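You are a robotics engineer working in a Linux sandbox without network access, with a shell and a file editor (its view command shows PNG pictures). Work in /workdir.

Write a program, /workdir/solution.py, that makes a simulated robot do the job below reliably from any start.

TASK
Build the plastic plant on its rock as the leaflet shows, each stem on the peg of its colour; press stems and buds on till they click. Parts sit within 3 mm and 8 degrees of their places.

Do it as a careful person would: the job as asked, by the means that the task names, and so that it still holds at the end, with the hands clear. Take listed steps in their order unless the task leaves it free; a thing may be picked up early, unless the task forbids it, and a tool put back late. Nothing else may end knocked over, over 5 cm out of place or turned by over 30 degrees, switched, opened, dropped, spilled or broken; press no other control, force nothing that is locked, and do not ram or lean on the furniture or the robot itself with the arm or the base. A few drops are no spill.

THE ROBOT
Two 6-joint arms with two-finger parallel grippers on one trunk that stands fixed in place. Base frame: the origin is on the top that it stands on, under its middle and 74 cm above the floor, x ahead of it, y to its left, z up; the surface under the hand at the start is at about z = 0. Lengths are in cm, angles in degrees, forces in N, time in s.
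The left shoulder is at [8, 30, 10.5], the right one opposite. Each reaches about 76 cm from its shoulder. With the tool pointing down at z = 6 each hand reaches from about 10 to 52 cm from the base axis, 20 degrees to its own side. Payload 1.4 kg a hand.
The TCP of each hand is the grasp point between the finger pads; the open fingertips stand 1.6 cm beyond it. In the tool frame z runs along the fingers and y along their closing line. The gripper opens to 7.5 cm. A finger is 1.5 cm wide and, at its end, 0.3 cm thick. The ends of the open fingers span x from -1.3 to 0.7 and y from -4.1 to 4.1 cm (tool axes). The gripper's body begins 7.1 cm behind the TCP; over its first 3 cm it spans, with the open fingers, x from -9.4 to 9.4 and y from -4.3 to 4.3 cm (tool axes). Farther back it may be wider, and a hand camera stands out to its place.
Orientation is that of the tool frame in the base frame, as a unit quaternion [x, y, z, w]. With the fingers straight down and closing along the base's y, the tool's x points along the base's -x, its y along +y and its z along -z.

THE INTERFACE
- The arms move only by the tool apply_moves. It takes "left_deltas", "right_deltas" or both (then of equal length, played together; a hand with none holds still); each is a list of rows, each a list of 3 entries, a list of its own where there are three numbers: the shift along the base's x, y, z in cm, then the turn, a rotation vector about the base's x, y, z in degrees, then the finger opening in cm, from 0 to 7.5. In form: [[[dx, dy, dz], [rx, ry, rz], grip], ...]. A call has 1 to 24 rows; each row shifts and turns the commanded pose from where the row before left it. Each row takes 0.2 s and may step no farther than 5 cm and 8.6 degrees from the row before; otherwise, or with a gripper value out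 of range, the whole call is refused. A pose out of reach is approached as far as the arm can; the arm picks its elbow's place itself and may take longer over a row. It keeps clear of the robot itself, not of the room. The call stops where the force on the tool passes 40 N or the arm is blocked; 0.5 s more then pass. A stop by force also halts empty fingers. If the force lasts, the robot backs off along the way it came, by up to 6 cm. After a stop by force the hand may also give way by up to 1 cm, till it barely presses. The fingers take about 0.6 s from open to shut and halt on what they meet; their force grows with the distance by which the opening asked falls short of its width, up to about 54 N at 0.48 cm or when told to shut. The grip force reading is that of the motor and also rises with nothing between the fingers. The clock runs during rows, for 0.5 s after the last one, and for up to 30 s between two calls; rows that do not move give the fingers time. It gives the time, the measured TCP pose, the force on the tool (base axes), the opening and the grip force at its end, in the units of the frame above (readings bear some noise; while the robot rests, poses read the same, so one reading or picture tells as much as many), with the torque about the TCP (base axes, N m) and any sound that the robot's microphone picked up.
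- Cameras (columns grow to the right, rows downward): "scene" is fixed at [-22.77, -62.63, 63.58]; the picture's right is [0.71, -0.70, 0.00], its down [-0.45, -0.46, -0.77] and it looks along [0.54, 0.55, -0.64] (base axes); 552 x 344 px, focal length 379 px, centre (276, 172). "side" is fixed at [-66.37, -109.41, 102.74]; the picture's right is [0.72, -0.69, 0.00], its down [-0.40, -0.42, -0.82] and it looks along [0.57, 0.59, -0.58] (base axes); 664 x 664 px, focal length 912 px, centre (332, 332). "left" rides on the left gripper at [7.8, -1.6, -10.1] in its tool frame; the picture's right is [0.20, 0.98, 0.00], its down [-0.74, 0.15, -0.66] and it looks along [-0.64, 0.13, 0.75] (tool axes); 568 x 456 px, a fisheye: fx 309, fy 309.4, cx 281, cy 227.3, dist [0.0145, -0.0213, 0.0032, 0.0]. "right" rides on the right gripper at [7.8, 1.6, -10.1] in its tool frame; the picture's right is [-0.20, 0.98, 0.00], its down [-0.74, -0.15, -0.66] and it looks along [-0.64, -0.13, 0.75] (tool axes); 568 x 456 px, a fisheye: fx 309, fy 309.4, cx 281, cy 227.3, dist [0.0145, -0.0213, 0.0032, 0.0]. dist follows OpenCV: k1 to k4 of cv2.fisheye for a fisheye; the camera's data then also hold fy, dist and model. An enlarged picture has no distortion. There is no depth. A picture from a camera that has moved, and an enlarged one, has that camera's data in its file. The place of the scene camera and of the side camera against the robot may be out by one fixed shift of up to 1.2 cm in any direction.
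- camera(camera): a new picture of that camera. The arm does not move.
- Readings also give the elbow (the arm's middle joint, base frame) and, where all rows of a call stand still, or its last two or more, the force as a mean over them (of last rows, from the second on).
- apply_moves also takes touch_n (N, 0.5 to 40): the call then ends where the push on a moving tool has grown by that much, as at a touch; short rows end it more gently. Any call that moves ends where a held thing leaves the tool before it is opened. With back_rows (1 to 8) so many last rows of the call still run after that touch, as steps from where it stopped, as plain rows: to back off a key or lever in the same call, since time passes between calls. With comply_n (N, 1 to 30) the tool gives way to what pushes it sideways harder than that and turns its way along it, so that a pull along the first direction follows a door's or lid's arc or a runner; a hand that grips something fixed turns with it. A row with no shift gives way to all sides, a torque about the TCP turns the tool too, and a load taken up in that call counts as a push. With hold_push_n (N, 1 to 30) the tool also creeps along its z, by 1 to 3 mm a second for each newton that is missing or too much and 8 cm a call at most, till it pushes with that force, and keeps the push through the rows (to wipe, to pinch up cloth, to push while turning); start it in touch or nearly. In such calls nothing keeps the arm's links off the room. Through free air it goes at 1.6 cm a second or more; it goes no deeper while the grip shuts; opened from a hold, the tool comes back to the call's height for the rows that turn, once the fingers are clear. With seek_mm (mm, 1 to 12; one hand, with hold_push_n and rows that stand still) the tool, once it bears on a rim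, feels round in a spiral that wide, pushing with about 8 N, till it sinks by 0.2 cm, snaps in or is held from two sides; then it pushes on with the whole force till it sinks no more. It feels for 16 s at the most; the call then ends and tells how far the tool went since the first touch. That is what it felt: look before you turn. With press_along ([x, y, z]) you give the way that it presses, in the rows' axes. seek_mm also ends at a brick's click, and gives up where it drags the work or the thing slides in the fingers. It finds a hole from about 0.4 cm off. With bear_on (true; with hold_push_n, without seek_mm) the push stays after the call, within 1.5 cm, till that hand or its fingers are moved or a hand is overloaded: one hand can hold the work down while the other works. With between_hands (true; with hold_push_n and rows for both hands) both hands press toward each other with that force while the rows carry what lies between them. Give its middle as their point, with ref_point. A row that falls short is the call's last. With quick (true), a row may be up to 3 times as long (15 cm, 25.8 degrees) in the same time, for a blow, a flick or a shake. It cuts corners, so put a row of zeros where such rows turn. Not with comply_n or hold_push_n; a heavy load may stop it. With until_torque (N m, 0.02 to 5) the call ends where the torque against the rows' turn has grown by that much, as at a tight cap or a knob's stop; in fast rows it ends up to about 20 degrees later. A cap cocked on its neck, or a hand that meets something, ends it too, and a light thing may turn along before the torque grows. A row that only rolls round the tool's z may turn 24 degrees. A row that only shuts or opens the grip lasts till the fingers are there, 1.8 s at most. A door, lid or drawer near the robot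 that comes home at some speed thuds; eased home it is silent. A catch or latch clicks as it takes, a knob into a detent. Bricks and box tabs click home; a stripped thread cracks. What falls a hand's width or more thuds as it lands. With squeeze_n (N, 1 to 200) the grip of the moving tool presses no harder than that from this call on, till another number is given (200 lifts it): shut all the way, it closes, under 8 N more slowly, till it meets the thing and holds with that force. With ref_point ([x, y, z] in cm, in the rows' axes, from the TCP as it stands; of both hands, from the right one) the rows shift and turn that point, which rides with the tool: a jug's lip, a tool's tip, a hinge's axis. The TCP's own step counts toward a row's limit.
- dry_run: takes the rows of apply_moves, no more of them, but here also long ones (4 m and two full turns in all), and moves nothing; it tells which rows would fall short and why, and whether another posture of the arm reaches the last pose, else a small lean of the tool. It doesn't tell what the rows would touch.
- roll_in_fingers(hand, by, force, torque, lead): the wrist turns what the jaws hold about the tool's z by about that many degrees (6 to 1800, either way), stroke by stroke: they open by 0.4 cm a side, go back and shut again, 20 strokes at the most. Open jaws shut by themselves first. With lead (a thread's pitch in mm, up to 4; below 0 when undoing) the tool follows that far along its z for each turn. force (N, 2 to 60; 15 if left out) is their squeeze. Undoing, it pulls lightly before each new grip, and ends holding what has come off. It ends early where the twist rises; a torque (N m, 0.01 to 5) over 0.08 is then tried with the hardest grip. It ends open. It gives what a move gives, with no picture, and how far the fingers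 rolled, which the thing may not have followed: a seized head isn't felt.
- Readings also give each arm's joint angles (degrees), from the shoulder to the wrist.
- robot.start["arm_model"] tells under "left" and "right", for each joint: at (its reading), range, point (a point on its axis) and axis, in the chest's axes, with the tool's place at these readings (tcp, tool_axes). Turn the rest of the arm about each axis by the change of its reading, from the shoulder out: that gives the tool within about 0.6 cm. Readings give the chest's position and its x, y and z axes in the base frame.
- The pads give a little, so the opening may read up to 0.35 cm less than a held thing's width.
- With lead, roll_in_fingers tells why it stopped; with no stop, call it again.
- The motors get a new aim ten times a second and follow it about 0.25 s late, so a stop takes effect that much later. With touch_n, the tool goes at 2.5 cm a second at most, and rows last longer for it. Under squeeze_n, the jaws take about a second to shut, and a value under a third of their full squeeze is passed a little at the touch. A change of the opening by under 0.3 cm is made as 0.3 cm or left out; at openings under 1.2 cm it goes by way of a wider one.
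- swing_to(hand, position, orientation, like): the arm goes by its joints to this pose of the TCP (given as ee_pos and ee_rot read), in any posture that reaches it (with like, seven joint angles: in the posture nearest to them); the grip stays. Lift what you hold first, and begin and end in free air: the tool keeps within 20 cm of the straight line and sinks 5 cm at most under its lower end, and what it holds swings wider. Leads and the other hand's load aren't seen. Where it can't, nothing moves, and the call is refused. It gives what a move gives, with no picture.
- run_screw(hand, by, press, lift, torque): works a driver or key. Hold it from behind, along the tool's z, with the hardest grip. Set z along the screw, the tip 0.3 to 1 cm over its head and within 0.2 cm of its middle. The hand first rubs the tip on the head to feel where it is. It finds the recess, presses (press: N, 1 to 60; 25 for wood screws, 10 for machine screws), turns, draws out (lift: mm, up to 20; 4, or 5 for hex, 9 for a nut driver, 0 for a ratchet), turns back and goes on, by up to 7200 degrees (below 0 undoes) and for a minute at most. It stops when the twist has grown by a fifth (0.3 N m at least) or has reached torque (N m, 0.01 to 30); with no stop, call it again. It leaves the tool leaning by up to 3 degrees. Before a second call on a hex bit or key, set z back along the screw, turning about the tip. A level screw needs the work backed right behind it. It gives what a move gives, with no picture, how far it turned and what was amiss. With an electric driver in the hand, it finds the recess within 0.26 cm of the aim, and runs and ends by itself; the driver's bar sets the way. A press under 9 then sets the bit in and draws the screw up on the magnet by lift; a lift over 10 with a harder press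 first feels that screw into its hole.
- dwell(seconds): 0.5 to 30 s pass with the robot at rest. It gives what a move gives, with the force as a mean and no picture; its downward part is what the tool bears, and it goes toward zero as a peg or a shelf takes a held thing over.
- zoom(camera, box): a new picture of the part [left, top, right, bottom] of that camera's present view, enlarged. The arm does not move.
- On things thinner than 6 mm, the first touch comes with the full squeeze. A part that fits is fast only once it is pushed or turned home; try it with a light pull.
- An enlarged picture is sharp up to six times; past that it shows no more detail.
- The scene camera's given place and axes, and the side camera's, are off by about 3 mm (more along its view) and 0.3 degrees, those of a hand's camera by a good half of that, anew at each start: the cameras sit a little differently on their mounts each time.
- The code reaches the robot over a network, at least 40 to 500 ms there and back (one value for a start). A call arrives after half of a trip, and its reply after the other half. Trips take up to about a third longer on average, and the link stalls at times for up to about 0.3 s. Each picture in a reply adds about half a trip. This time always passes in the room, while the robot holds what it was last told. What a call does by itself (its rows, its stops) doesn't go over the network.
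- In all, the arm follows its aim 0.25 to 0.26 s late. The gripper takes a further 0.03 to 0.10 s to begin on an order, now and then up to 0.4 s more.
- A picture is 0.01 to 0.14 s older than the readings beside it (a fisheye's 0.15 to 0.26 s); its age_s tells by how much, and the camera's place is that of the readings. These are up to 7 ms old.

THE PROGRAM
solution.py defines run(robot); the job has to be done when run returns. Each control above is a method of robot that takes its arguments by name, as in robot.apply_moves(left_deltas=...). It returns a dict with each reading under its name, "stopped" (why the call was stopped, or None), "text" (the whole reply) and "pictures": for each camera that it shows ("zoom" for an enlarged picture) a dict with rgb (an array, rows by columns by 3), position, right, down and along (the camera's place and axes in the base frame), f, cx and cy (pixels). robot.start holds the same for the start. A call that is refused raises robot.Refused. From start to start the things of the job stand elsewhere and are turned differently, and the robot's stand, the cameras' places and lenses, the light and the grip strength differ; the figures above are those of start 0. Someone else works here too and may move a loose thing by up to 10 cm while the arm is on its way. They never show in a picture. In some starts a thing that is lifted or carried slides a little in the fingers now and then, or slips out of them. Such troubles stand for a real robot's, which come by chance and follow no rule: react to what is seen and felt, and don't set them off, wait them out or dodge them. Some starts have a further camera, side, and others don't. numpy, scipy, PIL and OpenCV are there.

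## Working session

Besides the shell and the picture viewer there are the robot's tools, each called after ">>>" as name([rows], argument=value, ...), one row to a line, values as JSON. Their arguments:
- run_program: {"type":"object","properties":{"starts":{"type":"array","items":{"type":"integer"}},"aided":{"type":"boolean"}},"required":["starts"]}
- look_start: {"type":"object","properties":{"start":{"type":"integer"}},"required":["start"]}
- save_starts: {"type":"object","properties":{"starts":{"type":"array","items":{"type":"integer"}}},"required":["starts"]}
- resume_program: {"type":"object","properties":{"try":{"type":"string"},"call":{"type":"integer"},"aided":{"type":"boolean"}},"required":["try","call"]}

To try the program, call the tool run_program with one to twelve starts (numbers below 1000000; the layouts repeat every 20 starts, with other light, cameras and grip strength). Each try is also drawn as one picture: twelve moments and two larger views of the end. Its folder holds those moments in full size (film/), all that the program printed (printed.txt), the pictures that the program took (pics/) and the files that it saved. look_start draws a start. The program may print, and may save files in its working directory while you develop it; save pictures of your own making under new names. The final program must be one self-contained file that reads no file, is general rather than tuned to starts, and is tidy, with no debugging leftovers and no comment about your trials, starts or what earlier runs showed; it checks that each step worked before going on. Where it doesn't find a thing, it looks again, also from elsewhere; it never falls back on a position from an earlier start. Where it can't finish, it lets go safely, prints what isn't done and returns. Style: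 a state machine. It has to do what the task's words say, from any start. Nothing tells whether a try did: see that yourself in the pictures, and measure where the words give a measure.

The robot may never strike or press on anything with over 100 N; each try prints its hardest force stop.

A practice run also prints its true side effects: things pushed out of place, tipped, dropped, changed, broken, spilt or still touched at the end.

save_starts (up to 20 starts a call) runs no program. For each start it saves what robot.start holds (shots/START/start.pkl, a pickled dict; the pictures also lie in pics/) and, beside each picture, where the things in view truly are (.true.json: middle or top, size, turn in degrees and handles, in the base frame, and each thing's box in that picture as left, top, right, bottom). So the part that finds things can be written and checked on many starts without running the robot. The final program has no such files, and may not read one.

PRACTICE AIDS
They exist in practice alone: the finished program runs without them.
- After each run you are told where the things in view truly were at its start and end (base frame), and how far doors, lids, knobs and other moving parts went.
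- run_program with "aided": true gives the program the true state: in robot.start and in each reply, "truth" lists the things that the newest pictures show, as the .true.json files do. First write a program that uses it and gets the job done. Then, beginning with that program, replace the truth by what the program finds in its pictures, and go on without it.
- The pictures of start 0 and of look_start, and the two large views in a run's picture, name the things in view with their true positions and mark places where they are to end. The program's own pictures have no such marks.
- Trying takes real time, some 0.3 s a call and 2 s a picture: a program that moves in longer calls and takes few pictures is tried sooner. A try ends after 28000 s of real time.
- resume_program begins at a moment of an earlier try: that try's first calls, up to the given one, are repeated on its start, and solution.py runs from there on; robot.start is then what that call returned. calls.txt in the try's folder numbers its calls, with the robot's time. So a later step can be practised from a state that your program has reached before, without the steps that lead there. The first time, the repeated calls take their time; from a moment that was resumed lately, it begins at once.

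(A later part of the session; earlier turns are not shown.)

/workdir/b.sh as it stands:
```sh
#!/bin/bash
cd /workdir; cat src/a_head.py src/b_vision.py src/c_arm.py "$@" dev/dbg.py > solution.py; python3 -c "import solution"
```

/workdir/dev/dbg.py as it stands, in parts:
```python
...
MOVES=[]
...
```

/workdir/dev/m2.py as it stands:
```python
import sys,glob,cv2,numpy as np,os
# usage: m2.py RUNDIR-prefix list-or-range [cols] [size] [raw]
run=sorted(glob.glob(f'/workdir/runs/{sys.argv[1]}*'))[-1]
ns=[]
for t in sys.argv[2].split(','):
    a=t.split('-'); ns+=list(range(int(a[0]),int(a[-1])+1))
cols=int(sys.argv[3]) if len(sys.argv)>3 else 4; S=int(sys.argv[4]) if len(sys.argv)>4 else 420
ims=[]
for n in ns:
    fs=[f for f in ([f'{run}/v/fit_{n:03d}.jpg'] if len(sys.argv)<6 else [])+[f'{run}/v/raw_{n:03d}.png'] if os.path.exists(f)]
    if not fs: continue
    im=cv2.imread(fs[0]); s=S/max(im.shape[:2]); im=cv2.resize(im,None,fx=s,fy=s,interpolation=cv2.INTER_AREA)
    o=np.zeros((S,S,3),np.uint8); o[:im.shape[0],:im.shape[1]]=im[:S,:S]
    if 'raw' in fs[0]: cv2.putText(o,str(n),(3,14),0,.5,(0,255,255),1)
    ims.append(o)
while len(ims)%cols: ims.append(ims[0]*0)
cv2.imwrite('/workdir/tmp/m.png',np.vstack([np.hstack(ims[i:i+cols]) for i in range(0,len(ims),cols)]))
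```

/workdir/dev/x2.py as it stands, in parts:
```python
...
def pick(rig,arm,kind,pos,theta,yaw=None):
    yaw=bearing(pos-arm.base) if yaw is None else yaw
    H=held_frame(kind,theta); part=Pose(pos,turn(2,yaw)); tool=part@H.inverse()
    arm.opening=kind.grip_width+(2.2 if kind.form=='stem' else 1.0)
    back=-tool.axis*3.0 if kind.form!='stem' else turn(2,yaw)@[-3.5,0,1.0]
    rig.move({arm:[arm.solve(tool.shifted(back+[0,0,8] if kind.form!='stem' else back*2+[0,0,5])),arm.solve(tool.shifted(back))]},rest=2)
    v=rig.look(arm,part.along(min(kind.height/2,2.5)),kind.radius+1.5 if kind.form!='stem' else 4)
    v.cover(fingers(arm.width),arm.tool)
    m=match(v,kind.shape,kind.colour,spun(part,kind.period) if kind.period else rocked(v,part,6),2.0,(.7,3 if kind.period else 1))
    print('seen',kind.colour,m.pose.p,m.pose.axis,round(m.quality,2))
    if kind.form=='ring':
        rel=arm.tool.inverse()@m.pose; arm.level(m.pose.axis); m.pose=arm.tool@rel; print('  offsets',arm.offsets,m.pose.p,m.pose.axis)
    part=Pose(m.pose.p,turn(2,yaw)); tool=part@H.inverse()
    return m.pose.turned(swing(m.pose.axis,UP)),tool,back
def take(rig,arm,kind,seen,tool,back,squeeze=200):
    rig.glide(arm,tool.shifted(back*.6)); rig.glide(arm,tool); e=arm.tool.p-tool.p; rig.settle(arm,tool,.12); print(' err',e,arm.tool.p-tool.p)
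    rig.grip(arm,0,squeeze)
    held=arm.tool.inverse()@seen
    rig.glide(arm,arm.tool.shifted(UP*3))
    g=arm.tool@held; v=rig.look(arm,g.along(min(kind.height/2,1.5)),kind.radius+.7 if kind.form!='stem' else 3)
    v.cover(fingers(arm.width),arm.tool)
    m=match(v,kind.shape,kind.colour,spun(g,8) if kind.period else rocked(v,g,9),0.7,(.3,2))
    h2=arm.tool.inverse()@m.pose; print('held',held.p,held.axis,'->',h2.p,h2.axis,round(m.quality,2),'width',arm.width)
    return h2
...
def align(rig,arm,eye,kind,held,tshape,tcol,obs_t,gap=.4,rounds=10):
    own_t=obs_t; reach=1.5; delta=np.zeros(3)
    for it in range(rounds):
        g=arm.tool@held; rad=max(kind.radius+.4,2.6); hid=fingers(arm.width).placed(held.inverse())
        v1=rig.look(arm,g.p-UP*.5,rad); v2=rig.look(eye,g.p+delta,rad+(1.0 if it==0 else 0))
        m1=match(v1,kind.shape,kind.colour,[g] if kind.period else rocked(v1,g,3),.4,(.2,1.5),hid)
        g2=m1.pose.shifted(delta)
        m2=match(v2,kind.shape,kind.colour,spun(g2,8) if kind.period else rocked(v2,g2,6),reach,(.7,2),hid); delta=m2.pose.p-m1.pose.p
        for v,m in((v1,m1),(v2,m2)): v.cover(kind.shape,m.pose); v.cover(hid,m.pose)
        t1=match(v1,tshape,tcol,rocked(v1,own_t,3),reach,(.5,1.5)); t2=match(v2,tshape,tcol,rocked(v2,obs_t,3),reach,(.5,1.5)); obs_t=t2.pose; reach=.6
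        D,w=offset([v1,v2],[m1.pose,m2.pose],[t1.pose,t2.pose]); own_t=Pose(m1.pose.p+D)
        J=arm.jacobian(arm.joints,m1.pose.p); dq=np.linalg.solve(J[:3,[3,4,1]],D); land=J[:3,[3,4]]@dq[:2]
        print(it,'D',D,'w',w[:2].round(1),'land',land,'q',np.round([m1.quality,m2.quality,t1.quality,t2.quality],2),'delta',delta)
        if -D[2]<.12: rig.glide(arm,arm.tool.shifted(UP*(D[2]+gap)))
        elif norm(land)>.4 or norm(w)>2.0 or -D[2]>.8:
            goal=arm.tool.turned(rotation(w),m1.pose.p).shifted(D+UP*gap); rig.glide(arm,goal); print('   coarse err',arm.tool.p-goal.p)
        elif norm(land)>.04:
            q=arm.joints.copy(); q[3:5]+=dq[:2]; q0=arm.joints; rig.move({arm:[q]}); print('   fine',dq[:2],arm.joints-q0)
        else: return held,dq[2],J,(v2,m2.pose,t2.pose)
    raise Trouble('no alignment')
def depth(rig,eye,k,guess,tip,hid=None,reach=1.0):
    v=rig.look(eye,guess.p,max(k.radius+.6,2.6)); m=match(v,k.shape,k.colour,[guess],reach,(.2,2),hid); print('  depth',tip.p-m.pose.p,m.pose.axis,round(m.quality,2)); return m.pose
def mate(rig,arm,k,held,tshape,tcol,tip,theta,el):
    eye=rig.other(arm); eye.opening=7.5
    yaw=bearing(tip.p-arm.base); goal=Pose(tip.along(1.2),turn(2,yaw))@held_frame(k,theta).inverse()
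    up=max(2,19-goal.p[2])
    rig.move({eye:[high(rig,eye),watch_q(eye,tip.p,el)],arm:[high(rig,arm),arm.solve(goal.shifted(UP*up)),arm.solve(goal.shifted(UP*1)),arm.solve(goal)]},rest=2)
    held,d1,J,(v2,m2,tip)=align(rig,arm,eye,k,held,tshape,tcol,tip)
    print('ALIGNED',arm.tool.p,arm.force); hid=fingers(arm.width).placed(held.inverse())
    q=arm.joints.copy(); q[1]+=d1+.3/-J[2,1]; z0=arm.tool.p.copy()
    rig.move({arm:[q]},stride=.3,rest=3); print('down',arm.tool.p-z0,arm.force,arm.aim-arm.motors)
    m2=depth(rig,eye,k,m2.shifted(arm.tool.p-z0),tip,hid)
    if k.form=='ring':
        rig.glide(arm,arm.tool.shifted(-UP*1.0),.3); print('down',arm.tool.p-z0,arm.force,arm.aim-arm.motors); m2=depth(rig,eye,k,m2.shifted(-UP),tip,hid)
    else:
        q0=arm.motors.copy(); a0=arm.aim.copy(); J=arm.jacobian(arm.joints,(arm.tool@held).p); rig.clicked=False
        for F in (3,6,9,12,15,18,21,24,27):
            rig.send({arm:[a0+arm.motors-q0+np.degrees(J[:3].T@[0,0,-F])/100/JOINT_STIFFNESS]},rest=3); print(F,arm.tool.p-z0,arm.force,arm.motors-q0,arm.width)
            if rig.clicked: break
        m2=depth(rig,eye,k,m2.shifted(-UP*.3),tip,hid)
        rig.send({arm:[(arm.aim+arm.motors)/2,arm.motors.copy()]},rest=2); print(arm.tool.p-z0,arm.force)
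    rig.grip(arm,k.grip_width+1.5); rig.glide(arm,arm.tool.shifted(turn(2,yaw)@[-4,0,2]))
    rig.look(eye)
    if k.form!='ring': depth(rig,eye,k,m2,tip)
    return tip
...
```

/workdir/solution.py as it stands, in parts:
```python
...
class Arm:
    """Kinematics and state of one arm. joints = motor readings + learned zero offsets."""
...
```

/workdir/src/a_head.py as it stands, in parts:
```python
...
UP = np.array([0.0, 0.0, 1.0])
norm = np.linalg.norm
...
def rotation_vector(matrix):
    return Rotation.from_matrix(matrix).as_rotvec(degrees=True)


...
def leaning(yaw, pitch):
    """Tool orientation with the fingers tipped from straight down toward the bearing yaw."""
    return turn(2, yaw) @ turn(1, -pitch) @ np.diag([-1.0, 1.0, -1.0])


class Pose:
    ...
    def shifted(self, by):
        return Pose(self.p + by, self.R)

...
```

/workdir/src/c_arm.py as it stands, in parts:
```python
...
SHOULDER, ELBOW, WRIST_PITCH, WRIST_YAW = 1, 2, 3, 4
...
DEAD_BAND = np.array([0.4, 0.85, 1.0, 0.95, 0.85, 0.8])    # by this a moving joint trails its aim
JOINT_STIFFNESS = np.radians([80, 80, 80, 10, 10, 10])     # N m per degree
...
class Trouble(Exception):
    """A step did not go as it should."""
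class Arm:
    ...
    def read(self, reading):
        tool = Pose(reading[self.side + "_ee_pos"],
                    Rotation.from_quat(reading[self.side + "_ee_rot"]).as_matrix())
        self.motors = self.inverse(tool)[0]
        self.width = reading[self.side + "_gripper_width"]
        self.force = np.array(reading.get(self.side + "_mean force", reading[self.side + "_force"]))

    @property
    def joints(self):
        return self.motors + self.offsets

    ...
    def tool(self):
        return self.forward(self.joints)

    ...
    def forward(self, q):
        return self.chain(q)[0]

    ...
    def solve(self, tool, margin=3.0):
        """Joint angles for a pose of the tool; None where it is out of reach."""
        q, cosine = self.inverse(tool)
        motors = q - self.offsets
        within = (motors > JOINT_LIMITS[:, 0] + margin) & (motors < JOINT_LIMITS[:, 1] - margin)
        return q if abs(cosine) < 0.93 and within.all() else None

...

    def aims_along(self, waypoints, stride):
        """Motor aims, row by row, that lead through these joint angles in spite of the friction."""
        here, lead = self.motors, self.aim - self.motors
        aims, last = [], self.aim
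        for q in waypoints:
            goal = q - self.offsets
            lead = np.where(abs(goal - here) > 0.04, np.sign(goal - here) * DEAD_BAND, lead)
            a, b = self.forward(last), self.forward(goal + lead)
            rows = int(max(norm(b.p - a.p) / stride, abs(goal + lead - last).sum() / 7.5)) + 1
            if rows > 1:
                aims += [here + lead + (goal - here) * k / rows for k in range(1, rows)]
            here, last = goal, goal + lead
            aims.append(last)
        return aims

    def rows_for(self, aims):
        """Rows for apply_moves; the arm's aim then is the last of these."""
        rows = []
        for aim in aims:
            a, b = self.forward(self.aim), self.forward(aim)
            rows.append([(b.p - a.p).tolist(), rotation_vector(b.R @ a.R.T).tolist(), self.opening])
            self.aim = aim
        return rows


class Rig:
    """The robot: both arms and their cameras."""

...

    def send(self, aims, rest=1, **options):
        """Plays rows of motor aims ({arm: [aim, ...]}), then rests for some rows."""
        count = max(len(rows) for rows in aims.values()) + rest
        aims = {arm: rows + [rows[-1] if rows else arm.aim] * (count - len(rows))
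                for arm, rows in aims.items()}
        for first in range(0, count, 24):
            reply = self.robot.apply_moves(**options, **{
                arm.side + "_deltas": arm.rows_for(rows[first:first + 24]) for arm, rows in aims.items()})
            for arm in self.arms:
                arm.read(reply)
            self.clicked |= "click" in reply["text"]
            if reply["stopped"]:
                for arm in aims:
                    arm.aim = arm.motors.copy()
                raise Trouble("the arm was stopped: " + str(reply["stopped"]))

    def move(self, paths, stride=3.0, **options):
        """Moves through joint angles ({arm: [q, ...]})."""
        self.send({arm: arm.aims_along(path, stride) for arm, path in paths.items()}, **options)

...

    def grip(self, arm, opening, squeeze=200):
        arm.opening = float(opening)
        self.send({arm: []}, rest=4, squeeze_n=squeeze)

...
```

View /workdir/tmp/m.png

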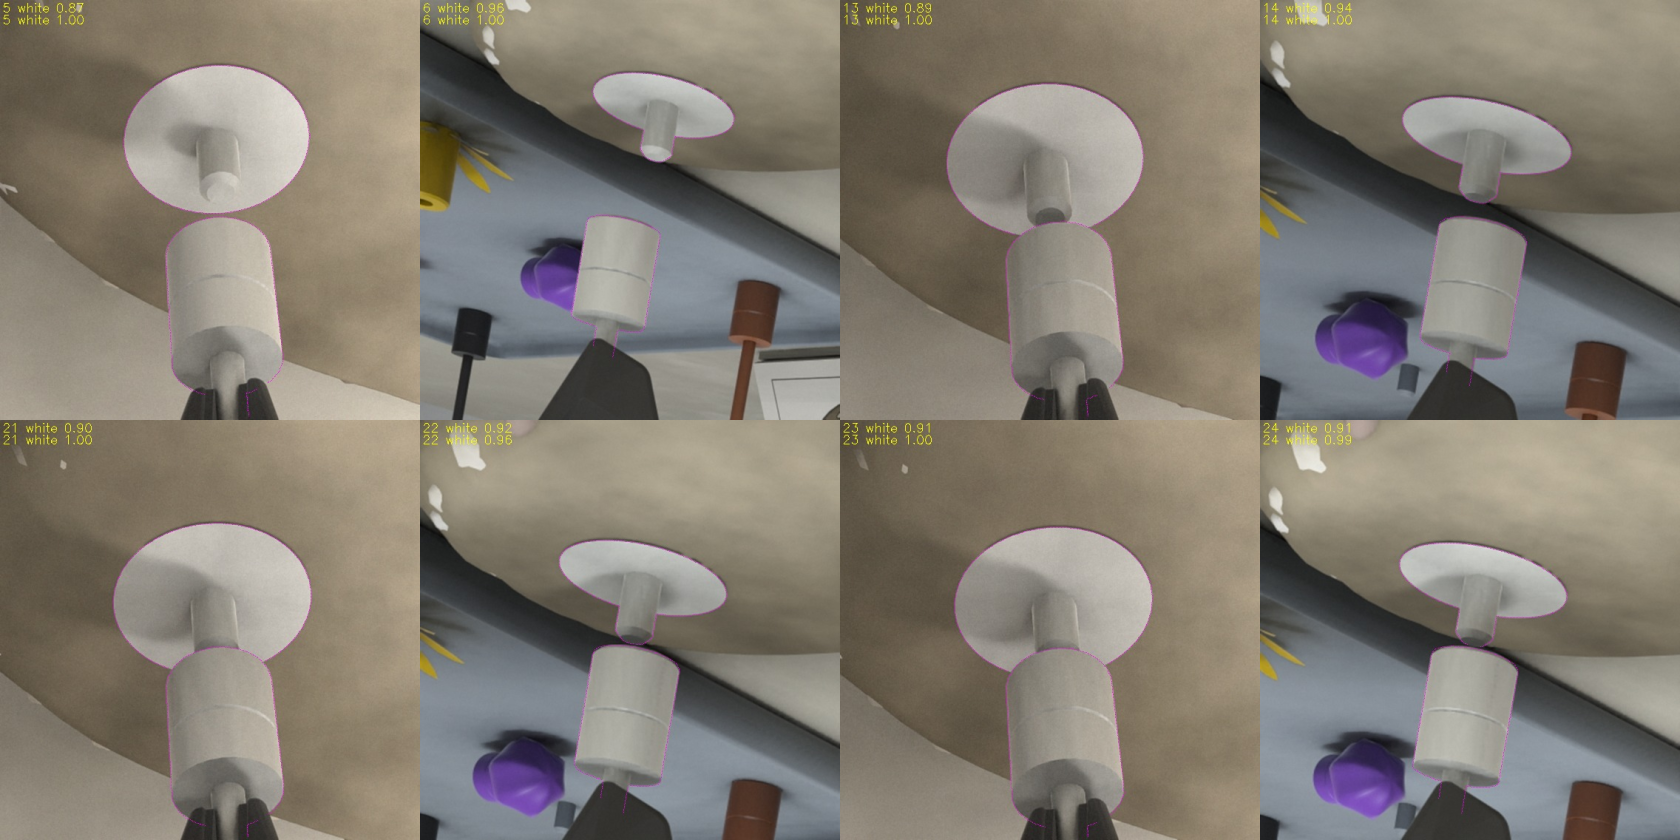

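```bash
cd /workdir && python3 -c "
import pickle,numpy as np
s=pickle.load(open('shots/2/start.pkl','rb'))
for k,v in s.items():
    if k not in('pictures','arm_model','text'): print(k,v)
print({k:v for k,v in s['pictures']['right'].items() if k!='rgb'})
np.set_printoptions(precision=2,suppress=True,linewidth=200)
M=pickle.load(open('runs/013_start2/moves.pkl','rb'))
for m in M:
    if m['side']=='right': print(m['n'],len(m['aims']),'daim',m['aim']-m['aim0'],'dm',np.round(m['m']-m['m0'],2),'lead',m['aim']-m['m'])
" | cut -c1-220 | head -48
```

```text
stopped None
t 0.0
left_ee_pos [39.85, 29.27, 11.22]
left_ee_rot [-0.003, 1.0, -0.008, -0.003]
left_force [-0.4, 0.2, 1.0]
left_moment [0.01, -0.02, 0.02]
left_gripper_width 7.49
left_grip_force 0.1
left_joint angles [0.7, 25.2, 0.0, 76.7, 78.5, 89.1, 1.0]
left_elbow [19.19, 29.8, 34.38]
right_ee_pos [39.82, -29.38, 12.14]
right_ee_rot [0.003, 1.0, 0.007, -0.009]
right_force [0.3, -0.6, -0.5]
right_moment [-0.02, -0.02, 0.0]
right_gripper_width 7.49
right_grip_force 0.0
right_joint angles [0.5, 25.7, 0.0, 73.9, 81.3, 89.2, 0.8]
right_elbow [19.5, -29.91, 34.29]
chest position [0.01, 0.0, 10.51]
chest axes [[1.0, 0.0, 0.0], [0.0, 1.0, 0.0], [0.0, 0.0, 1.0]]
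{'position': array([ 32.14, -27.92,  22.39]), 'right': array([0.208 , 0.9781, 0.0092]), 'down': array([ 0.749 , -0.1653,  0.6416]), 'along': array([ 0.6292, -0.1266, -0.7669]), 'f': 309.0, 'cx': 281.0, 'cy': 227.3, 'fy':
0 15 daim [  2.88 -49.24  35.57 -13.13   2.94   2.67] dm [  2.64 -48.91  35.   -12.35   2.34   2.2 ] lead [ 0.24 -0.32  0.58 -0.77  0.61  0.46]
0 16 daim [ 25.81  22.68  14.1  -32.11  -2.98  -4.34] dm [ 25.84  21.64  13.72 -31.94  -1.78  -3.49] lead [ 0.21  0.72  0.96 -0.94 -0.59 -0.39]
1 7 daim [  0.    -4.04 -18.05  20.46   0.     0.  ] dm [ -0.11  -2.46 -15.84  18.5   -0.23  -0.18] lead [ 0.32 -0.86 -1.25  1.02 -0.36 -0.21]
2 10 daim [-19.44  18.41   2.1  -18.68   1.45   1.71] dm [-18.99  16.95  -0.29 -16.74   0.73   1.04] lead [-0.17  0.64  1.28 -1.09  0.37  0.57]
3 3 daim [-0.36  3.85 -5.4  -0.45 -1.84 -1.93] dm [-0.16  3.31 -2.63 -0.83 -0.5  -0.65] lead [-0.37  1.18 -1.49 -0.7  -0.97 -0.71]
3 3 daim [ 0.05  4.75 -5.    2.15 -0.11  0.11] dm [-0.07  5.   -5.46  0.56 -0.26 -0.02] lead [-0.25  0.93 -1.02  0.88 -0.83 -0.59]
3 0 daim [0. 0. 0. 0. 0. 0.] dm [-0.05  0.08 -0.27  0.29 -0.27 -0.11] lead [-0.21  0.85 -0.75  0.6  -0.55 -0.48]
3 4 daim [ 0.   -3.1  -5.3   6.81  0.   -0.  ] dm [-0.02 -0.52 -4.73  6.18 -0.08  0.01] lead [-0.18 -1.73 -1.32  1.22 -0.48 -0.49]
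4 28 daim [33.57 -7.51 12.09 -2.88  1.95  1.83] dm [ 33.21 -10.39   9.78  -0.58   0.91   0.9 ] lead [ 0.18  1.15  0.98 -1.08  0.56  0.44]
6 2 daim [-0.81  0.78  1.07 -2.15 -1.97 -0.04] dm [-0.23  0.93  0.92 -2.07 -0.31  0.09] lead [-0.4   1.    1.13 -1.15 -1.1   0.31]
8 1 daim [ 0.    0.    0.   -0.08  0.17  0.  ] dm [ 0.    0.1  -0.08  0.12  0.08  0.1 ] lead [-0.41  0.9   1.22 -1.35 -1.02  0.21]
10 1 daim [0.   0.   0.   0.07 0.05 0.  ] dm [-0.08  0.08  0.07 -0.19 -0.16 -0.16] lead [-0.33  0.82  1.14 -1.09 -0.81  0.37]
12 1 daim [ 0.    0.    0.   -0.14 -0.2   0.  ] dm [-0.04  0.08  0.01 -0.28 -0.18 -0.01] lead [-0.28  0.74  1.13 -0.96 -0.83  0.38]
14 1 daim [0.   0.   0.   2.07 1.78 0.  ] dm [-0.    0.07  0.38  0.15  0.28  0.09] lead [-0.28  0.67  0.75  0.96  0.67  0.29]
16 1 daim [ 0.    0.    0.   -2.45 -1.6   0.  ] dm [ 0.02  0.    0.1  -0.81 -0.21  0.02] lead [-0.3   0.67  0.66 -0.68 -0.72  0.27]
18 1 daim [ 0.    0.    0.    1.84 -0.23  0.  ] dm [-0.05  0.01  0.07 -0.02 -0.17 -0.02] lead [-0.25  0.66  0.59  1.17 -0.79  0.28]
20 1 daim [ 0.    0.    0.   -0.07 -0.12  0.  ] dm [ 0.03  0.09 -0.02  0.08  0.07  0.01] lead [-0.28  0.57  0.61  1.02 -0.99  0.27]
22 1 daim [0.   0.   0.   0.01 0.06 0.  ] dm [-0.01 -0.03  0.11 -0.08 -0.   -0.01] lead [-0.27  0.6   0.5   1.11 -0.92  0.28]
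24 3 daim [0.   1.25 0.   0.   0.   0.  ] dm [-0.16  0.62  0.2   0.07 -0.37 -0.01] lead [-0.11  1.23  0.3   1.04 -0.55  0.29]
25 1 daim [-0.    0.75  0.63  0.84  0.01 -0.  ] dm [-0.12  0.9   0.29 -0.66 -0.25 -0.08] lead [ 0.01  1.09  0.64  2.54 -0.29  0.37]
25 1 daim [-0.12  1.65  0.92  0.17 -0.24 -0.08] dm [ 0.02  0.34 -0.03  0.03 -0.11  0.07] lead [-0.13  2.4   1.6   2.69 -0.42  0.21]
25 1 daim [ 0.02  1.09  0.6   0.87 -0.1   0.07] dm [ 0.09  0.06  0.07 -0.03 -0.01  0.09] lead [-0.2   3.43  2.13  3.58 -0.51  0.2 ]
25 1 daim [0.09 0.81 0.7  0.81 0.   0.09] dm [-0.04  0.27 -0.04  0.09 -0.16 -0.12] lead [-0.07  3.97  2.87  4.3  -0.35  0.41]
25 1 daim [-0.04  1.02  0.6   0.93 -0.14 -0.12] dm [-0.06  0.04  0.12  0.1  -0.02 -0.17] lead [-0.05  4.96  3.34  5.13 -0.48  0.46]
25 1 daim [-0.06  0.79  0.75  0.94 -0.   -0.17] dm [ 0.14  0.25 -0.21  0.34  0.02  0.07] lead [-0.25  5.5   4.31  5.73 -0.5   0.22]
25 1 daim [0.14 1.   0.42 1.18 0.03 0.07] dm [ 0.11  0.49  0.26  0.02  0.08 -0.03] lead [-0.22  6.01  4.47  6.89 -0.55  0.31]
25 1 daim [ 0.11  1.24  0.89  0.86  0.1  -0.03] dm [-0.15  0.09  0.27 -0.02 -0.16 -0.09] lead [ 0.04  7.16  5.09  7.76 -0.29  0.38]
```

```bash
cd /workdir && python3 dev/m2.py 013 25,26 2 568 raw
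```

```text
(no output)
```

View /workdir/tmp/m.png

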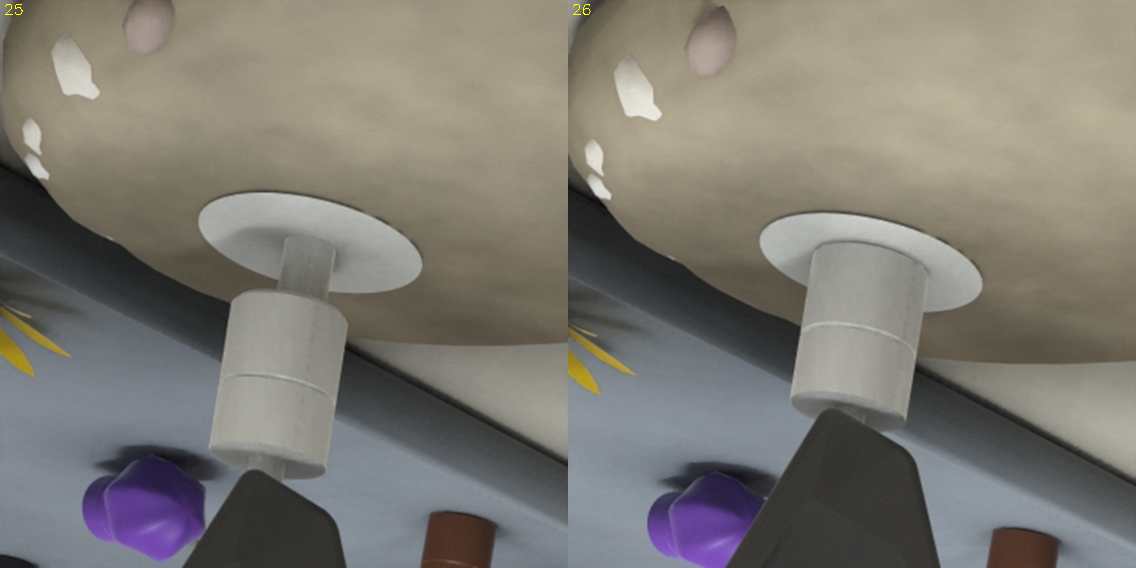

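```bash
cd /workdir && python3 - <<'E'
p='src/c_arm.py'; s=open(p).read()
a=s.index("    def aims_along"); b=s.index("    def rows_for")
s=s[:a]+'''    def aims_along(self, waypoints, stride):
        """Motor aims, row by row, that lead through these joint angles in spite of the friction.

        The last aim lies in the middle of the dead bands, where the joints do not creep.
        """
        here, lead, aims = self.motors, np.zeros(6), []
        for q in waypoints:
            goal = q - self.offsets
            way = goal - here
            lead = np.clip(lead + way / 0.15, -1, 1)
            rows = int(max(norm(self.forward(goal).p - self.forward(here).p) / stride,
                           abs(way).sum() / 7.0)) + 1
            aims += [here + way * k / rows + lead * DEAD_BAND for k in range(1, rows + 1)]
            here = goal
        return aims + [aims[-1]] * 3 + [here]

    def in_steps(self, aims):
        """The same aims with others put in wherever a row would be too long."""
        steps, last = [], self.aim
        for aim in aims:
            a, b = self.forward(last), self.forward(aim)
            count = int(max(norm(b.p - a.p) / 4.5, norm(rotation_vector(b.R @ a.R.T)) / 8.0)) + 1
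            steps += [last + (aim - last) * k / count for k in range(1, count + 1)]
            last = aim
        return steps

'''+s[b:]
s=s.replace("""    def send(self, aims, rest=1, **options):
        \"\"\"Plays rows of motor aims ({arm: [aim, ...]}), then rests for some rows.\"\"\"
""","""    def send(self, aims, rest=0, **options):
        \"\"\"Plays rows of motor aims ({arm: [aim, ...]}), then rests for some rows.\"\"\"
        aims = {arm: arm.in_steps(rows) for arm, rows in aims.items()}
""")
s=s.replace('''self.clicked |= "click" in reply["text"]''','''self.clicked |= "snap" in reply["text"] or "click" in reply["text"]''')
s=s.replace("""    def grip(self""",'''    def nudge(self, arm, shift):
        """Shifts the tool finely with the wrist alone; what the shoulder would add is left out."""
        wrist = [WRIST_PITCH, WRIST_YAW]
        jacobian = arm.jacobian(arm.joints)[:3, wrist + [SHOULDER]]
        goal, lead = arm.tool.p + shift, np.full(2, 0.7)
        for _ in range(6):
            missing = np.linalg.solve(jacobian, goal - arm.tool.p)[:2]
            going = abs(missing) * norm(jacobian[:, :2], axis=0) > 0.015
            if not going.any():
                return
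            rest, push = arm.aim.copy(), np.zeros(6)
            rest[wrist] = arm.motors[wrist] + missing
            push[wrist] = going * np.sign(missing) * lead * DEAD_BAND[wrist]
            self.send({arm: [rest + push * share for share in (0.6, 0.85, 1, 1, 1, 0)]})
            left = np.linalg.solve(jacobian, goal - arm.tool.p)[:2]
            lead += going * np.clip(left * np.sign(missing) + 0.1 * (left / missing > 0.8), -0.3, 0.25)

    def press(self, arm, start, point, direction, force):
        """Pushes a point of the tool along a line with this force, keeping the tool as at start."""
        goal = start.shifted(direction * max(0.0, (arm.tool.p - start.p) @ direction))
        q, ahead = arm.solve(goal, 0.0), arm.solve(goal.shifted(direction), 0.0)
        if q is None or ahead is None:
            raise Trouble("the pose is out of reach")
        torques = np.degrees(arm.jacobian(q, goal @ point)[:3].T @ direction) * force / 100
        lead = np.clip((ahead - q) / 0.5, -1, 1) * DEAD_BAND
        self.send({arm: [q - arm.offsets + lead + torques / JOINT_STIFFNESS]}, rest=3)

    def relax(self, arm):
        """Takes off whatever force the arm exerts."""
        self.send({arm: [(arm.aim + arm.motors) / 2, arm.motors]}, rest=1)
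        self.send({arm: [arm.motors]})

    def grip(self''')
s=s.replace("""        self.width = reading[self.side + "_gripper_width"]
""","""        self.width = reading[self.side + "_gripper_width"]
        self.squeeze = reading[self.side + "_grip_force"]
""")
open(p,'w').write(s)
p='dev/x2.py'; s=open(p).read()
s=s.replace("""q=arm.joints.copy(); q[3:5]+=dq[:2]; q0=arm.joints; rig.move({arm:[q]}); print('   fine',dq[:2],arm.joints-q0)""","""p0=arm.tool.p; sh=arm.jacobian(arm.joints)[:3,3:5]@dq[:2]; n0=len(MOVES); rig.nudge(arm,sh); print('   fine',sh,arm.tool.p-p0,len(MOVES)-n0)""")
a=s.index("        q0=arm.motors.copy(); a0"); b=s.index("    rig.grip(arm,k.grip_width+1.5)")
s=s[:a]+"""        st=arm.tool; rig.clicked=False
        for F in (1,3,5,7,9,11,13,15,17,19,21,23,25):
            rig.press(arm,st,held.p,-UP,F); print(F,arm.tool.p-z0,arm.force,rotation_vector(arm.tool.R@st.R.T).round(1),arm.width,arm.squeeze)
            if rig.clicked: break
        m2=depth(rig,eye,k,m2.shifted(-UP*.6),tip,hid)
        rig.relax(arm); print(arm.tool.p-z0,arm.force)
"""+s[b:]
s=s.replace("rig.move({arm:[q]},stride=.3,rest=3)","rig.move({arm:[q]},stride=.3,rest=2)").replace("),rest=2)",")) ").replace("]},rest=2)","]})").replace("'width',arm.width)","'width',arm.width,arm.squeeze)")
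open(p,'w').write(s)
E
./b.sh dev/x2.py
```

```text
(no output)
```

>>> run_program(starts=[2])

```text
start 2: the program crashed; ended at 173 s after 88 calls; force stops 0; side effects: stem short is still touched; picture: runs/014_start2/film.png
truly, at the start (base frame, cm): cast rock base middle [33.0, 2.0, 1.4], turned -90.0 degrees; broad green leaf ring middle [45.0, 18.8, 1.3], turned 90.0 degrees; feathery teal leaf ring middle [45.0, 26.7, 1.3], turned 113.0 degrees; feathery teal leaf ring middle [36.0, 26.7, 1.3], turned 136.0 degrees; red leaf ring middle [33.7, -22.7, 1.3], turned 159.0 degrees; small yellow leaf ring middle [33.8, -30.7, 1.3], turned -178.0 degrees; broad green leaf ring middle [36.0, 34.6, 1.3], turned 101.0 degrees; broad green leaf ring middle [36.0, 18.8, 1.3], turned 124.0 degrees; feathery teal leaf ring middle [27.0, 34.6, 1.3], turned 147.0 degrees; feathery teal leaf ring middle [27.0, 26.7, 1.3], turned 170.0 degrees; red leaf ring middle [15.5, -33.1, 0.9], turned -100.0 degrees; small yellow leaf ring middle [33.8, -14.7, 1.3], turned -144.0 degrees; broad green leaf ring middle [27.0, 18.8, 1.3], turned 112.0 degrees; red leaf ring middle [26.6, -14.6, 1.3], turned 135.0 degrees; small yellow leaf ring middle [26.7, -22.7, 1.3], turned 158.0 degrees; black plant stem middle [46.0, -30.7, 6.3], turned -90.0 degrees
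truly, at the end (base frame, cm): cast rock base middle [33.0, 2.0, 1.4], turned -90.0 degrees; broad green leaf ring middle [45.0, 18.8, 1.3], turned 90.0 degrees; feathery teal leaf ring middle [45.0, 26.7, 1.3], turned 113.0 degrees; feathery teal leaf ring middle [36.0, 26.7, 1.3], turned 136.0 degrees; red leaf ring middle [33.7, -22.7, 1.3], turned 159.0 degrees; small yellow leaf ring middle [33.8, -30.7, 1.3], turned -178.0 degrees; broad green leaf ring middle [36.0, 34.6, 1.3], turned 101.0 degrees; broad green leaf ring middle [36.0, 18.8, 1.3], turned 124.0 degrees; feathery teal leaf ring middle [27.0, 34.6, 1.3], turned 147.0 degrees; feathery teal leaf ring middle [27.0, 26.7, 1.3], turned 170.0 degrees; red leaf ring middle [15.5, -33.1, 0.9], turned -100.0 degrees; small yellow leaf ring middle [33.8, -14.7, 1.3], turned -144.0 degrees; broad green leaf ring middle [27.0, 18.8, 1.3], turned 112.0 degrees; red leaf ring middle [26.6, -14.6, 1.3], turned 135.0 degrees; small yellow leaf ring middle [26.7, -22.7, 1.3], turned 158.0 degrees; black plant stem middle [46.0, -30.7, 6.3], turned -90.0 degrees
08  0.07] [-0.03 -0.08  0.07]
held [1.38 0.12 4.02] [-0.37 -0.   -0.93] -> [ 1.42 -0.21  3.92] [-0.34  0.   -0.94] 0.9 width 0.32 55.7
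0 D [ 0.45  0.21 -1.57] w [-0.1  0.1] land [0.68 0.41 0.14] q [0.86 0.92 1.   1.  ] delta [-0.35  0.09  0.14]
   coarse err [ 0.14 -0.06  0.13]
1 D [-0.29  0.23 -0.6 ] w [0.3 0. ] land [-0.2   0.31  0.01] q [0.87 0.92 1.   1.  ] delta [-0.14 -0.14  0.1 ]
   fine [-0.16  0.26  0.01] [-0.17  0.23 -0.03] 6
2 D [-0.03 -0.12 -0.74] w [-0.6 -0.7] land [ 0.08 -0.02  0.01] q [0.91 0.87 1.   1.  ] delta [-0.14  0.01  0.07]
   fine [ 0.07 -0.01  0.01] [ 0.03 -0.04 -0.02] 6
3 D [-0.13 -0.02 -0.71] w [-0.4 -0.6] land [-0.02  0.08  0.01] q [0.91 0.87 1.   1.  ] delta [-0.09 -0.09  0.05]
   fine [-0.02  0.06  0.01] [0.11 0.14 0.01] 6
4 D [-0.22 -0.25 -0.73] w [-0.8 -0.3] land [-0.12 -0.16 -0.04] q [0.91 0.87 1.   1.  ] delta [-0.09 -0.07  0.08]
   fine [-0.1  -0.14 -0.04] [-0.1  -0.17 -0.04] 6
5 D [-0.12  0.   -0.66] w [-0.4 -0.4] land [-0.02  0.09  0.01] q [0.92 0.87 1.   1.  ] delta [-0.09 -0.09  0.01]
   fine [-0.01  0.08  0.01] [ 0.05  0.1  -0.05] 6
6 D [-0.12 -0.16 -0.66] w [-0.8 -0.6] land [-0.03 -0.07 -0.01] q [0.91 0.86 1.   1.  ] delta [-0.11 -0.06  0.05]
   fine [-0.03 -0.06 -0.01] [-0.08 -0.14 -0.03] 6
7 D [-0.02 -0.04 -0.61] w [-0.6 -0.9] land [0.08 0.05 0.02] q [0.92 0.87 1.   1.  ] delta [-0.15 -0.03  0.04]
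   fine [0.07 0.04 0.02] [0.07 0.03 0.01] 3
8 D [-0.15 -0.02 -0.62] w [-0.5 -0.6] land [-0.06  0.07  0.  ] q [0.91 0.87 1.   1.  ] delta [-0.1  -0.05  0.04]
   fine [-0.05  0.05  0.  ] [-0.1   0.14 -0.01] 6
9 D [-0.06 -0.11 -0.6 ] w [-0.7 -0.7] land [ 0.03 -0.03 -0.  ] q [0.92 0.86 1.   1.  ] delta [-0.07 -0.09  0.03]
   fine [ 0.03 -0.02 -0.  ] [ 0.15 -0.11 -0.01] 6
real time 189 cpu 6
Traceback (most recent call last):
  File "solution.py", line 818, in run
    try: _run(_wrap_robot(robot))
         ~~~~^^^^^^^^^^^^^^^^^^^^
  File "solution.py", line 762, in run
    tip=mate(rig,R,k,held,PEGTIP,'white',Pose([33,-5,2.8]),22,20)
  File "solution.py", line 734, in mate
    held,d1,J,(v2,m2,tip)=align(rig,arm,eye,k,held,tshape,tcol,tip)
                          ~~~~~^^^^^^^^^^^^^^^^^^^^^^^^^^^^^^^^^^^^
  File "solution.py", line 726, in align
    raise Trouble('no alignment')
<run_path>.Trouble: no alignment
```

```bash
cd /workdir && cat > dev/mv.py <<'E'
import sys,glob,pickle,numpy as np
sys.path.insert(0,'/workdir')
import solution as S
np.set_printoptions(precision=2,suppress=True,linewidth=200)
run=sorted(glob.glob(f'/workdir/runs/{sys.argv[1]}*'))[-1]
M=pickle.load(open(run+'/moves.pkl','rb')); side=sys.argv[2]; a,b=int(sys.argv[3]),int(sys.argv[4])
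arm=S.Arm(side,pickle.load(open('/workdir/shots/2/start.pkl','rb')))
for m in M:
    if m['side']==side and a<=m['n']<=b and len(m['aims']):
        pk=m['aims'][-2] if len(m['aims'])>1 else m['aims'][-1]
        print(m['n'],len(m['aims']),'want',(m['aim']-m['m0'])[3:5],'push',(pk-m['m0'])[3:5],'dm',m['m']-m['m0'],'dp',arm.forward(m['m']).p-arm.forward(m['m0']).p)
E
python3 dev/mv.py 014 right 8 16
```

```text
8 6 want [-0.13 -1.02] push [-0.8  -1.62] dm [-0.19 -0.06  0.05 -0.06 -0.89 -0.02] dp [-0.09  0.1   0.02]
8 6 want [-0.14 -0.56] push [-1.03 -1.36] dm [ 0.06  0.07 -0.08 -0.08 -0.56  0.06] dp [-0.09  0.2   0.01]
8 6 want [0.03 0.16] push [0.03 0.83] dm [-0.05 -0.02  0.07 -0.05 -0.02 -0.04] dp [ 0.01 -0.03 -0.02]
8 6 want [0.   0.06] push [0.   0.78] dm [ 0.17  0.02 -0.03  0.04  0.14 -0.01] dp [-0.05  0.05  0.  ]
8 6 want [-0.01  0.3 ] push [-0.01  1.24] dm [-0.06 -0.04  0.12 -0.08  0.24 -0.07] dp [ 0.06 -0.1  -0.03]
8 6 want [-0.06 -0.09] push [-0.92 -0.95] dm [-0.11  0.02  0.   -0.   -0.27  0.06] dp [-0.01  0.01 -0.01]
10 6 want [-0.09  0.19] push [-0.76  0.78] dm [ 0.1  -0.05  0.1  -0.11  0.18  0.06] dp [-0.01  0.01 -0.01]
10 6 want [-0.09  0.24] push [-0.93  1.05] dm [ 0.09  0.02 -0.03  0.03  0.39  0.01] dp [ 0.04 -0.04  0.  ]
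10 6 want [-0.08  0.04] push [-1.11  0.04] dm [-0.09  0.02  0.01 -0.41 -0.01 -0.01] dp [0.16 0.07 0.02]
10 6 want [ 0.31 -0.15] push [ 1.05 -0.99] dm [-0.    0.03 -0.05  0.09 -0.17 -0.08] dp [-0.04  0.02  0.  ]
10 6 want [ 0.27 -0.  ] push [ 1.25 -0.  ] dm [ 0.08 -0.05  0.07  0.39  0.13  0.09] dp [-0.16 -0.12 -0.04]
10 6 want [-0.2   0.06] push [-0.98  0.91] dm [-0.02  0.09 -0.13  0.04 -0.01 -0.02] dp [0.04 0.02 0.01]
12 6 want [-0.07 -0.2 ] push [-0.74 -0.8 ] dm [ 0.02  0.    0.02 -0.02  0.01  0.02] dp [-0.01  0.01 -0.01]
12 6 want [-0.07 -0.15] push [-0.9  -0.88] dm [-0.08 -0.07  0.1  -0.11 -0.24 -0.03] dp [-0.01  0.01  0.  ]
12 6 want [-0.07 -0.11] push [-1.07 -0.92] dm [ 0.06 -0.01  0.01 -0.21 -0.16  0.05] dp [0.   0.12 0.02]
12 6 want [0.12 0.2 ] push [1.   0.85] dm [-0.08  0.02  0.02  0.16  0.15 -0.07] dp [ 0.01 -0.13 -0.04]
12 6 want [-0.07 -0.15] push [-0.88 -0.67] dm [ 0.01 -0.02  0.    0.02  0.    0.01] dp [-0.01  0.    0.01]
12 6 want [-0.09 -0.13] push [-1.08 -0.84] dm [-0.01 -0.06  0.11 -0.57 -0.06 -0.03] dp [0.13 0.13 0.03]
14 6 want [0.41 0.12] push [1.07 0.71] dm [-0.07  0.06 -0.07  0.11 -0.05  0.05] dp [ 0.01 -0.03 -0.01]
14 6 want [0.38 0.02] push [1.28 0.02] dm [-0.01 -0.01  0.02 -0.   -0.   -0.01] dp [-0.   -0.01  0.  ]
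14 6 want [ 0.36 -0.01] push [ 1.5  -0.01] dm [ 0.12  0.03 -0.01  0.4   0.12  0.02] dp [-0.15 -0.08 -0.05]
14 6 want [-0.03  0.14] push [-0.03  0.75] dm [ 0.    0.03 -0.02 -0.02  0.    0.  ] dp [ 0.01  0.01 -0.01]
14 6 want [0.   0.14] push [0.   0.95] dm [-0.08  0.03 -0.13  0.18  0.18 -0.12] dp [ 0.07 -0.09  0.03]
14 6 want [-0.03 -0.25] push [-0.03 -0.85] dm [ 0.08 -0.02  0.03 -0.01  0.03  0.07] dp [-0.04  0.03  0.  ]
16 6 want [-0.1  -0.23] push [-0.77 -0.82] dm [-0.1   0.04 -0.01  0.04 -0.18 -0.06] dp [ 0.   -0.02 -0.02]
16 6 want [-0.13 -0.28] push [-1.02 -1.09] dm [ 0.09 -0.    0.06 -0.1  -0.07  0.1 ] dp [-0.05  0.07 -0.02]
16 6 want [-0.1   0.02] push [-1.08  0.02] dm [-0.   -0.03  0.04 -0.39  0.   -0.04] dp [0.11 0.09 0.03]
16 6 want [ 0.24 -0.01] push [ 0.99 -0.01] dm [-0.15 -0.03  0.06 -0.02 -0.06 -0.14] dp [ 0.05 -0.08 -0.01]
16 6 want [ 0.2  -0.33] push [ 1.19 -1.12] dm [ 0.19 -0.    0.02 -0.06 -0.03  0.2 ] dp [-0.09  0.12 -0.  ]
16 6 want [0.24 0.19] push [1.46 0.82] dm [-0.1   0.07 -0.05  0.13  0.03 -0.11] dp [ 0.03 -0.08 -0.03]
```

```bash
cd /workdir && cat > dev/x3.py <<'E'
def run(robot):
    rig=Rig(robot); rng=np.random.default_rng(1)
    Q={a:a.solve(Pose([33,-12*a.sign,14],leaning(33*a.sign,22))) for a in rig.arms}
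    rig.move({a:[Q[a]] for a in rig.arms})
    B=DEAD_BAND
    profs={
     'A1':lambda b:[-b-1,-b-1,b,b,b,0],
     'A3':lambda b:[-b-1,-b-1,b-.7,b-.3,b,b,b,0],
     'A2':lambda b:[-b-.5,-b-.5,b,b,b,0],
     'P':lambda b:[-b-1,-b-1,b+.3,0],
     'C1':lambda b:[(-1)**i*b*x for i,x in enumerate((2.4,2.2,2.0,1.8,1.6,1.45,1.3,1.15,1.0,.85,.7))]+[0],
     'C2':lambda b:[(-1)**i*b*x for i,x in enumerate((1.8,1.5,1.3,1.1,.9,.7)) for _ in(0,1)]+[0],
    }
    for js in([3,4],[0,1,2]):
      sel=np.zeros(6); sel[js]=1
      for name,f in profs.items():
        if js[0]==0 and name in('A2','P'): continue
        E={a:[] for a in rig.arms}; base={a:a.motors.copy() for a in rig.arms}; p0={a:a.tool.p for a in rig.arms}
        for t in range(8):
            d=rng.uniform(-.4,.4,6)*sel
            rig.send({a:[base[a]+d+x*sel for x in f(B)] for a in rig.arms})
            for a in rig.arms:
                J=a.jacobian(base[a])[:3]; E[a].append(a.tool.p-p0[a]-J@d)
        for a in rig.arms:
            J=a.jacobian(base[a])[:3][:,js if js[0]==0 else [3,4,1]]; e=np.array(E[a]); q=np.linalg.solve(J,e.T).T
            print(js,name,a.side,'mean',q.mean(0),'sd deg',q.std(0).round(3),'sd mm',(10*e.std(0)))
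E
./b.sh dev/x3.py
```

```text
(no output)
```

>>> run_program(starts=[2])

```text
start 2: the program ran to its end; ended at 231 s after 81 calls; force stops 0; side effects: none; picture: runs/015_start2/film.png
truly, at the start (base frame, cm): cast rock base middle [33.0, 2.0, 1.4], turned -90.0 degrees; broad green leaf ring middle [45.0, 18.8, 1.3], turned 90.0 degrees; feathery teal leaf ring middle [45.0, 26.7, 1.3], turned 113.0 degrees; feathery teal leaf ring middle [36.0, 26.7, 1.3], turned 136.0 degrees; red leaf ring middle [33.7, -22.7, 1.3], turned 159.0 degrees; small yellow leaf ring middle [33.8, -30.7, 1.3], turned -178.0 degrees; broad green leaf ring middle [36.0, 34.6, 1.3], turned 101.0 degrees; broad green leaf ring middle [36.0, 18.8, 1.3], turned 124.0 degrees; feathery teal leaf ring middle [27.0, 34.6, 1.3], turned 147.0 degrees; feathery teal leaf ring middle [27.0, 26.7, 1.3], turned 170.0 degrees; red leaf ring middle [15.5, -33.1, 0.9], turned -100.0 degrees; small yellow leaf ring middle [33.8, -14.7, 1.3], turned -144.0 degrees; broad green leaf ring middle [27.0, 18.8, 1.3], turned 112.0 degrees; red leaf ring middle [26.6, -14.6, 1.3], turned 135.0 degrees; small yellow leaf ring middle [26.7, -22.7, 1.3], turned 158.0 degrees; black plant stem middle [46.0, -30.7, 6.3], turned -90.0 degrees
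truly, at the end (base frame, cm): cast rock base middle [33.0, 2.0, 1.4], turned -90.0 degrees; broad green leaf ring middle [45.0, 18.8, 1.3], turned 90.0 degrees; feathery teal leaf ring middle [45.0, 26.7, 1.3], turned 113.0 degrees; feathery teal leaf ring middle [36.0, 26.7, 1.3], turned 136.0 degrees; red leaf ring middle [33.7, -22.7, 1.3], turned 159.0 degrees; small yellow leaf ring middle [33.8, -30.7, 1.3], turned -178.0 degrees; broad green leaf ring middle [36.0, 34.6, 1.3], turned 101.0 degrees; broad green leaf ring middle [36.0, 18.8, 1.3], turned 124.0 degrees; feathery teal leaf ring middle [27.0, 34.6, 1.3], turned 147.0 degrees; feathery teal leaf ring middle [27.0, 26.7, 1.3], turned 170.0 degrees; red leaf ring middle [15.5, -33.1, 0.9], turned -100.0 degrees; small yellow leaf ring middle [33.8, -14.7, 1.3], turned -144.0 degrees; broad green leaf ring middle [27.0, 18.8, 1.3], turned 112.0 degrees; red leaf ring middle [26.6, -14.6, 1.3], turned 135.0 degrees; small yellow leaf ring middle [26.7, -22.7, 1.3], turned 158.0 degrees; black plant stem middle [46.0, -30.7, 6.3], turned -90.0 degrees
[3, 4] A1 left mean [-0.03  0.02  0.01] sd deg [0.15 0.13 0.04] sd mm [0.59 0.45 0.13]
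[3, 4] A1 right mean [ 0.14 -0.01  0.01] sd deg [0.23 0.1  0.02] sd mm [0.77 0.64 0.2 ]
[3, 4] A3 left mean [-0.08 -0.28 -0.  ] sd deg [0.24 0.09 0.03] sd mm [0.8  0.66 0.21]
[3, 4] A3 right mean [-0.3  -0.26  0.02] sd deg [0.05 0.18 0.02] sd mm [0.37 0.42 0.13]
[3, 4] A2 left mean [ 0.01 -0.08 -0.01] sd deg [0.22 0.13 0.03] sd mm [0.74 0.64 0.26]
[3, 4] A2 right mean [-0.07 -0.22  0.03] sd deg [0.17 0.18 0.02] sd mm [0.52 0.72 0.17]
[3, 4] P left mean [-0.11 -0.64 -0.04] sd deg [0.23 0.14 0.03] sd mm [0.8  0.68 0.25]
[3, 4] P right mean [-0.52 -0.8   0.02] sd deg [0.11 0.18 0.02] sd mm [0.33 0.61 0.17]
[3, 4] C1 left mean [ 0.16  0.05 -0.05] sd deg [0.1  0.16 0.02] sd mm [0.47 0.4  0.12]
[3, 4] C1 right mean [ 0.17 -0.07 -0.  ] sd deg [0.13 0.16 0.02] sd mm [0.46 0.55 0.13]
[3, 4] C2 left mean [ 0.14 -0.34 -0.  ] sd deg [0.13 0.28 0.02] sd mm [0.72 0.67 0.1 ]
[3, 4] C2 right mean [-0.09 -0.25  0.04] sd deg [0.18 0.11 0.02] sd mm [0.71 0.39 0.23]
[0, 1, 2] A1 left mean [ 0.56 -0.02  0.26] sd deg [0.28 0.21 0.32] sd mm [1.43 1.5  0.92]
[0, 1, 2] A1 right mean [ 0.12 -0.38  0.08] sd deg [0.28 0.3  0.57] sd mm [2.47 1.55 2.02]
[0, 1, 2] A3 left mean [0.36 0.01 0.1 ] sd deg [0.11 0.18 0.32] sd mm [0.89 1.2  0.94]
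[0, 1, 2] A3 right mean [ 0.29 -0.14  0.14] sd deg [0.1  0.18 0.21] sd mm [0.82 0.72 0.48]
[0, 1, 2] C1 left mean [0.54 0.07 0.16] sd deg [0.12 0.22 0.19] sd mm [0.58 0.9  0.97]
[0, 1, 2] C1 right mean [ 0.49 -0.09  0.33] sd deg [0.17 0.15 0.23] sd mm [0.64 1.22 0.93]
[0, 1, 2] C2 left mean [0.69 0.09 0.13] sd deg [0.12 0.23 0.34] sd mm [1.4  0.8  1.31]
[0, 1, 2] C2 right mean [ 0.37 -0.2   0.31] sd deg [0.21 0.12 0.3 ] sd mm [1.25 1.18 1.43]
real time 134 cpu 1
```

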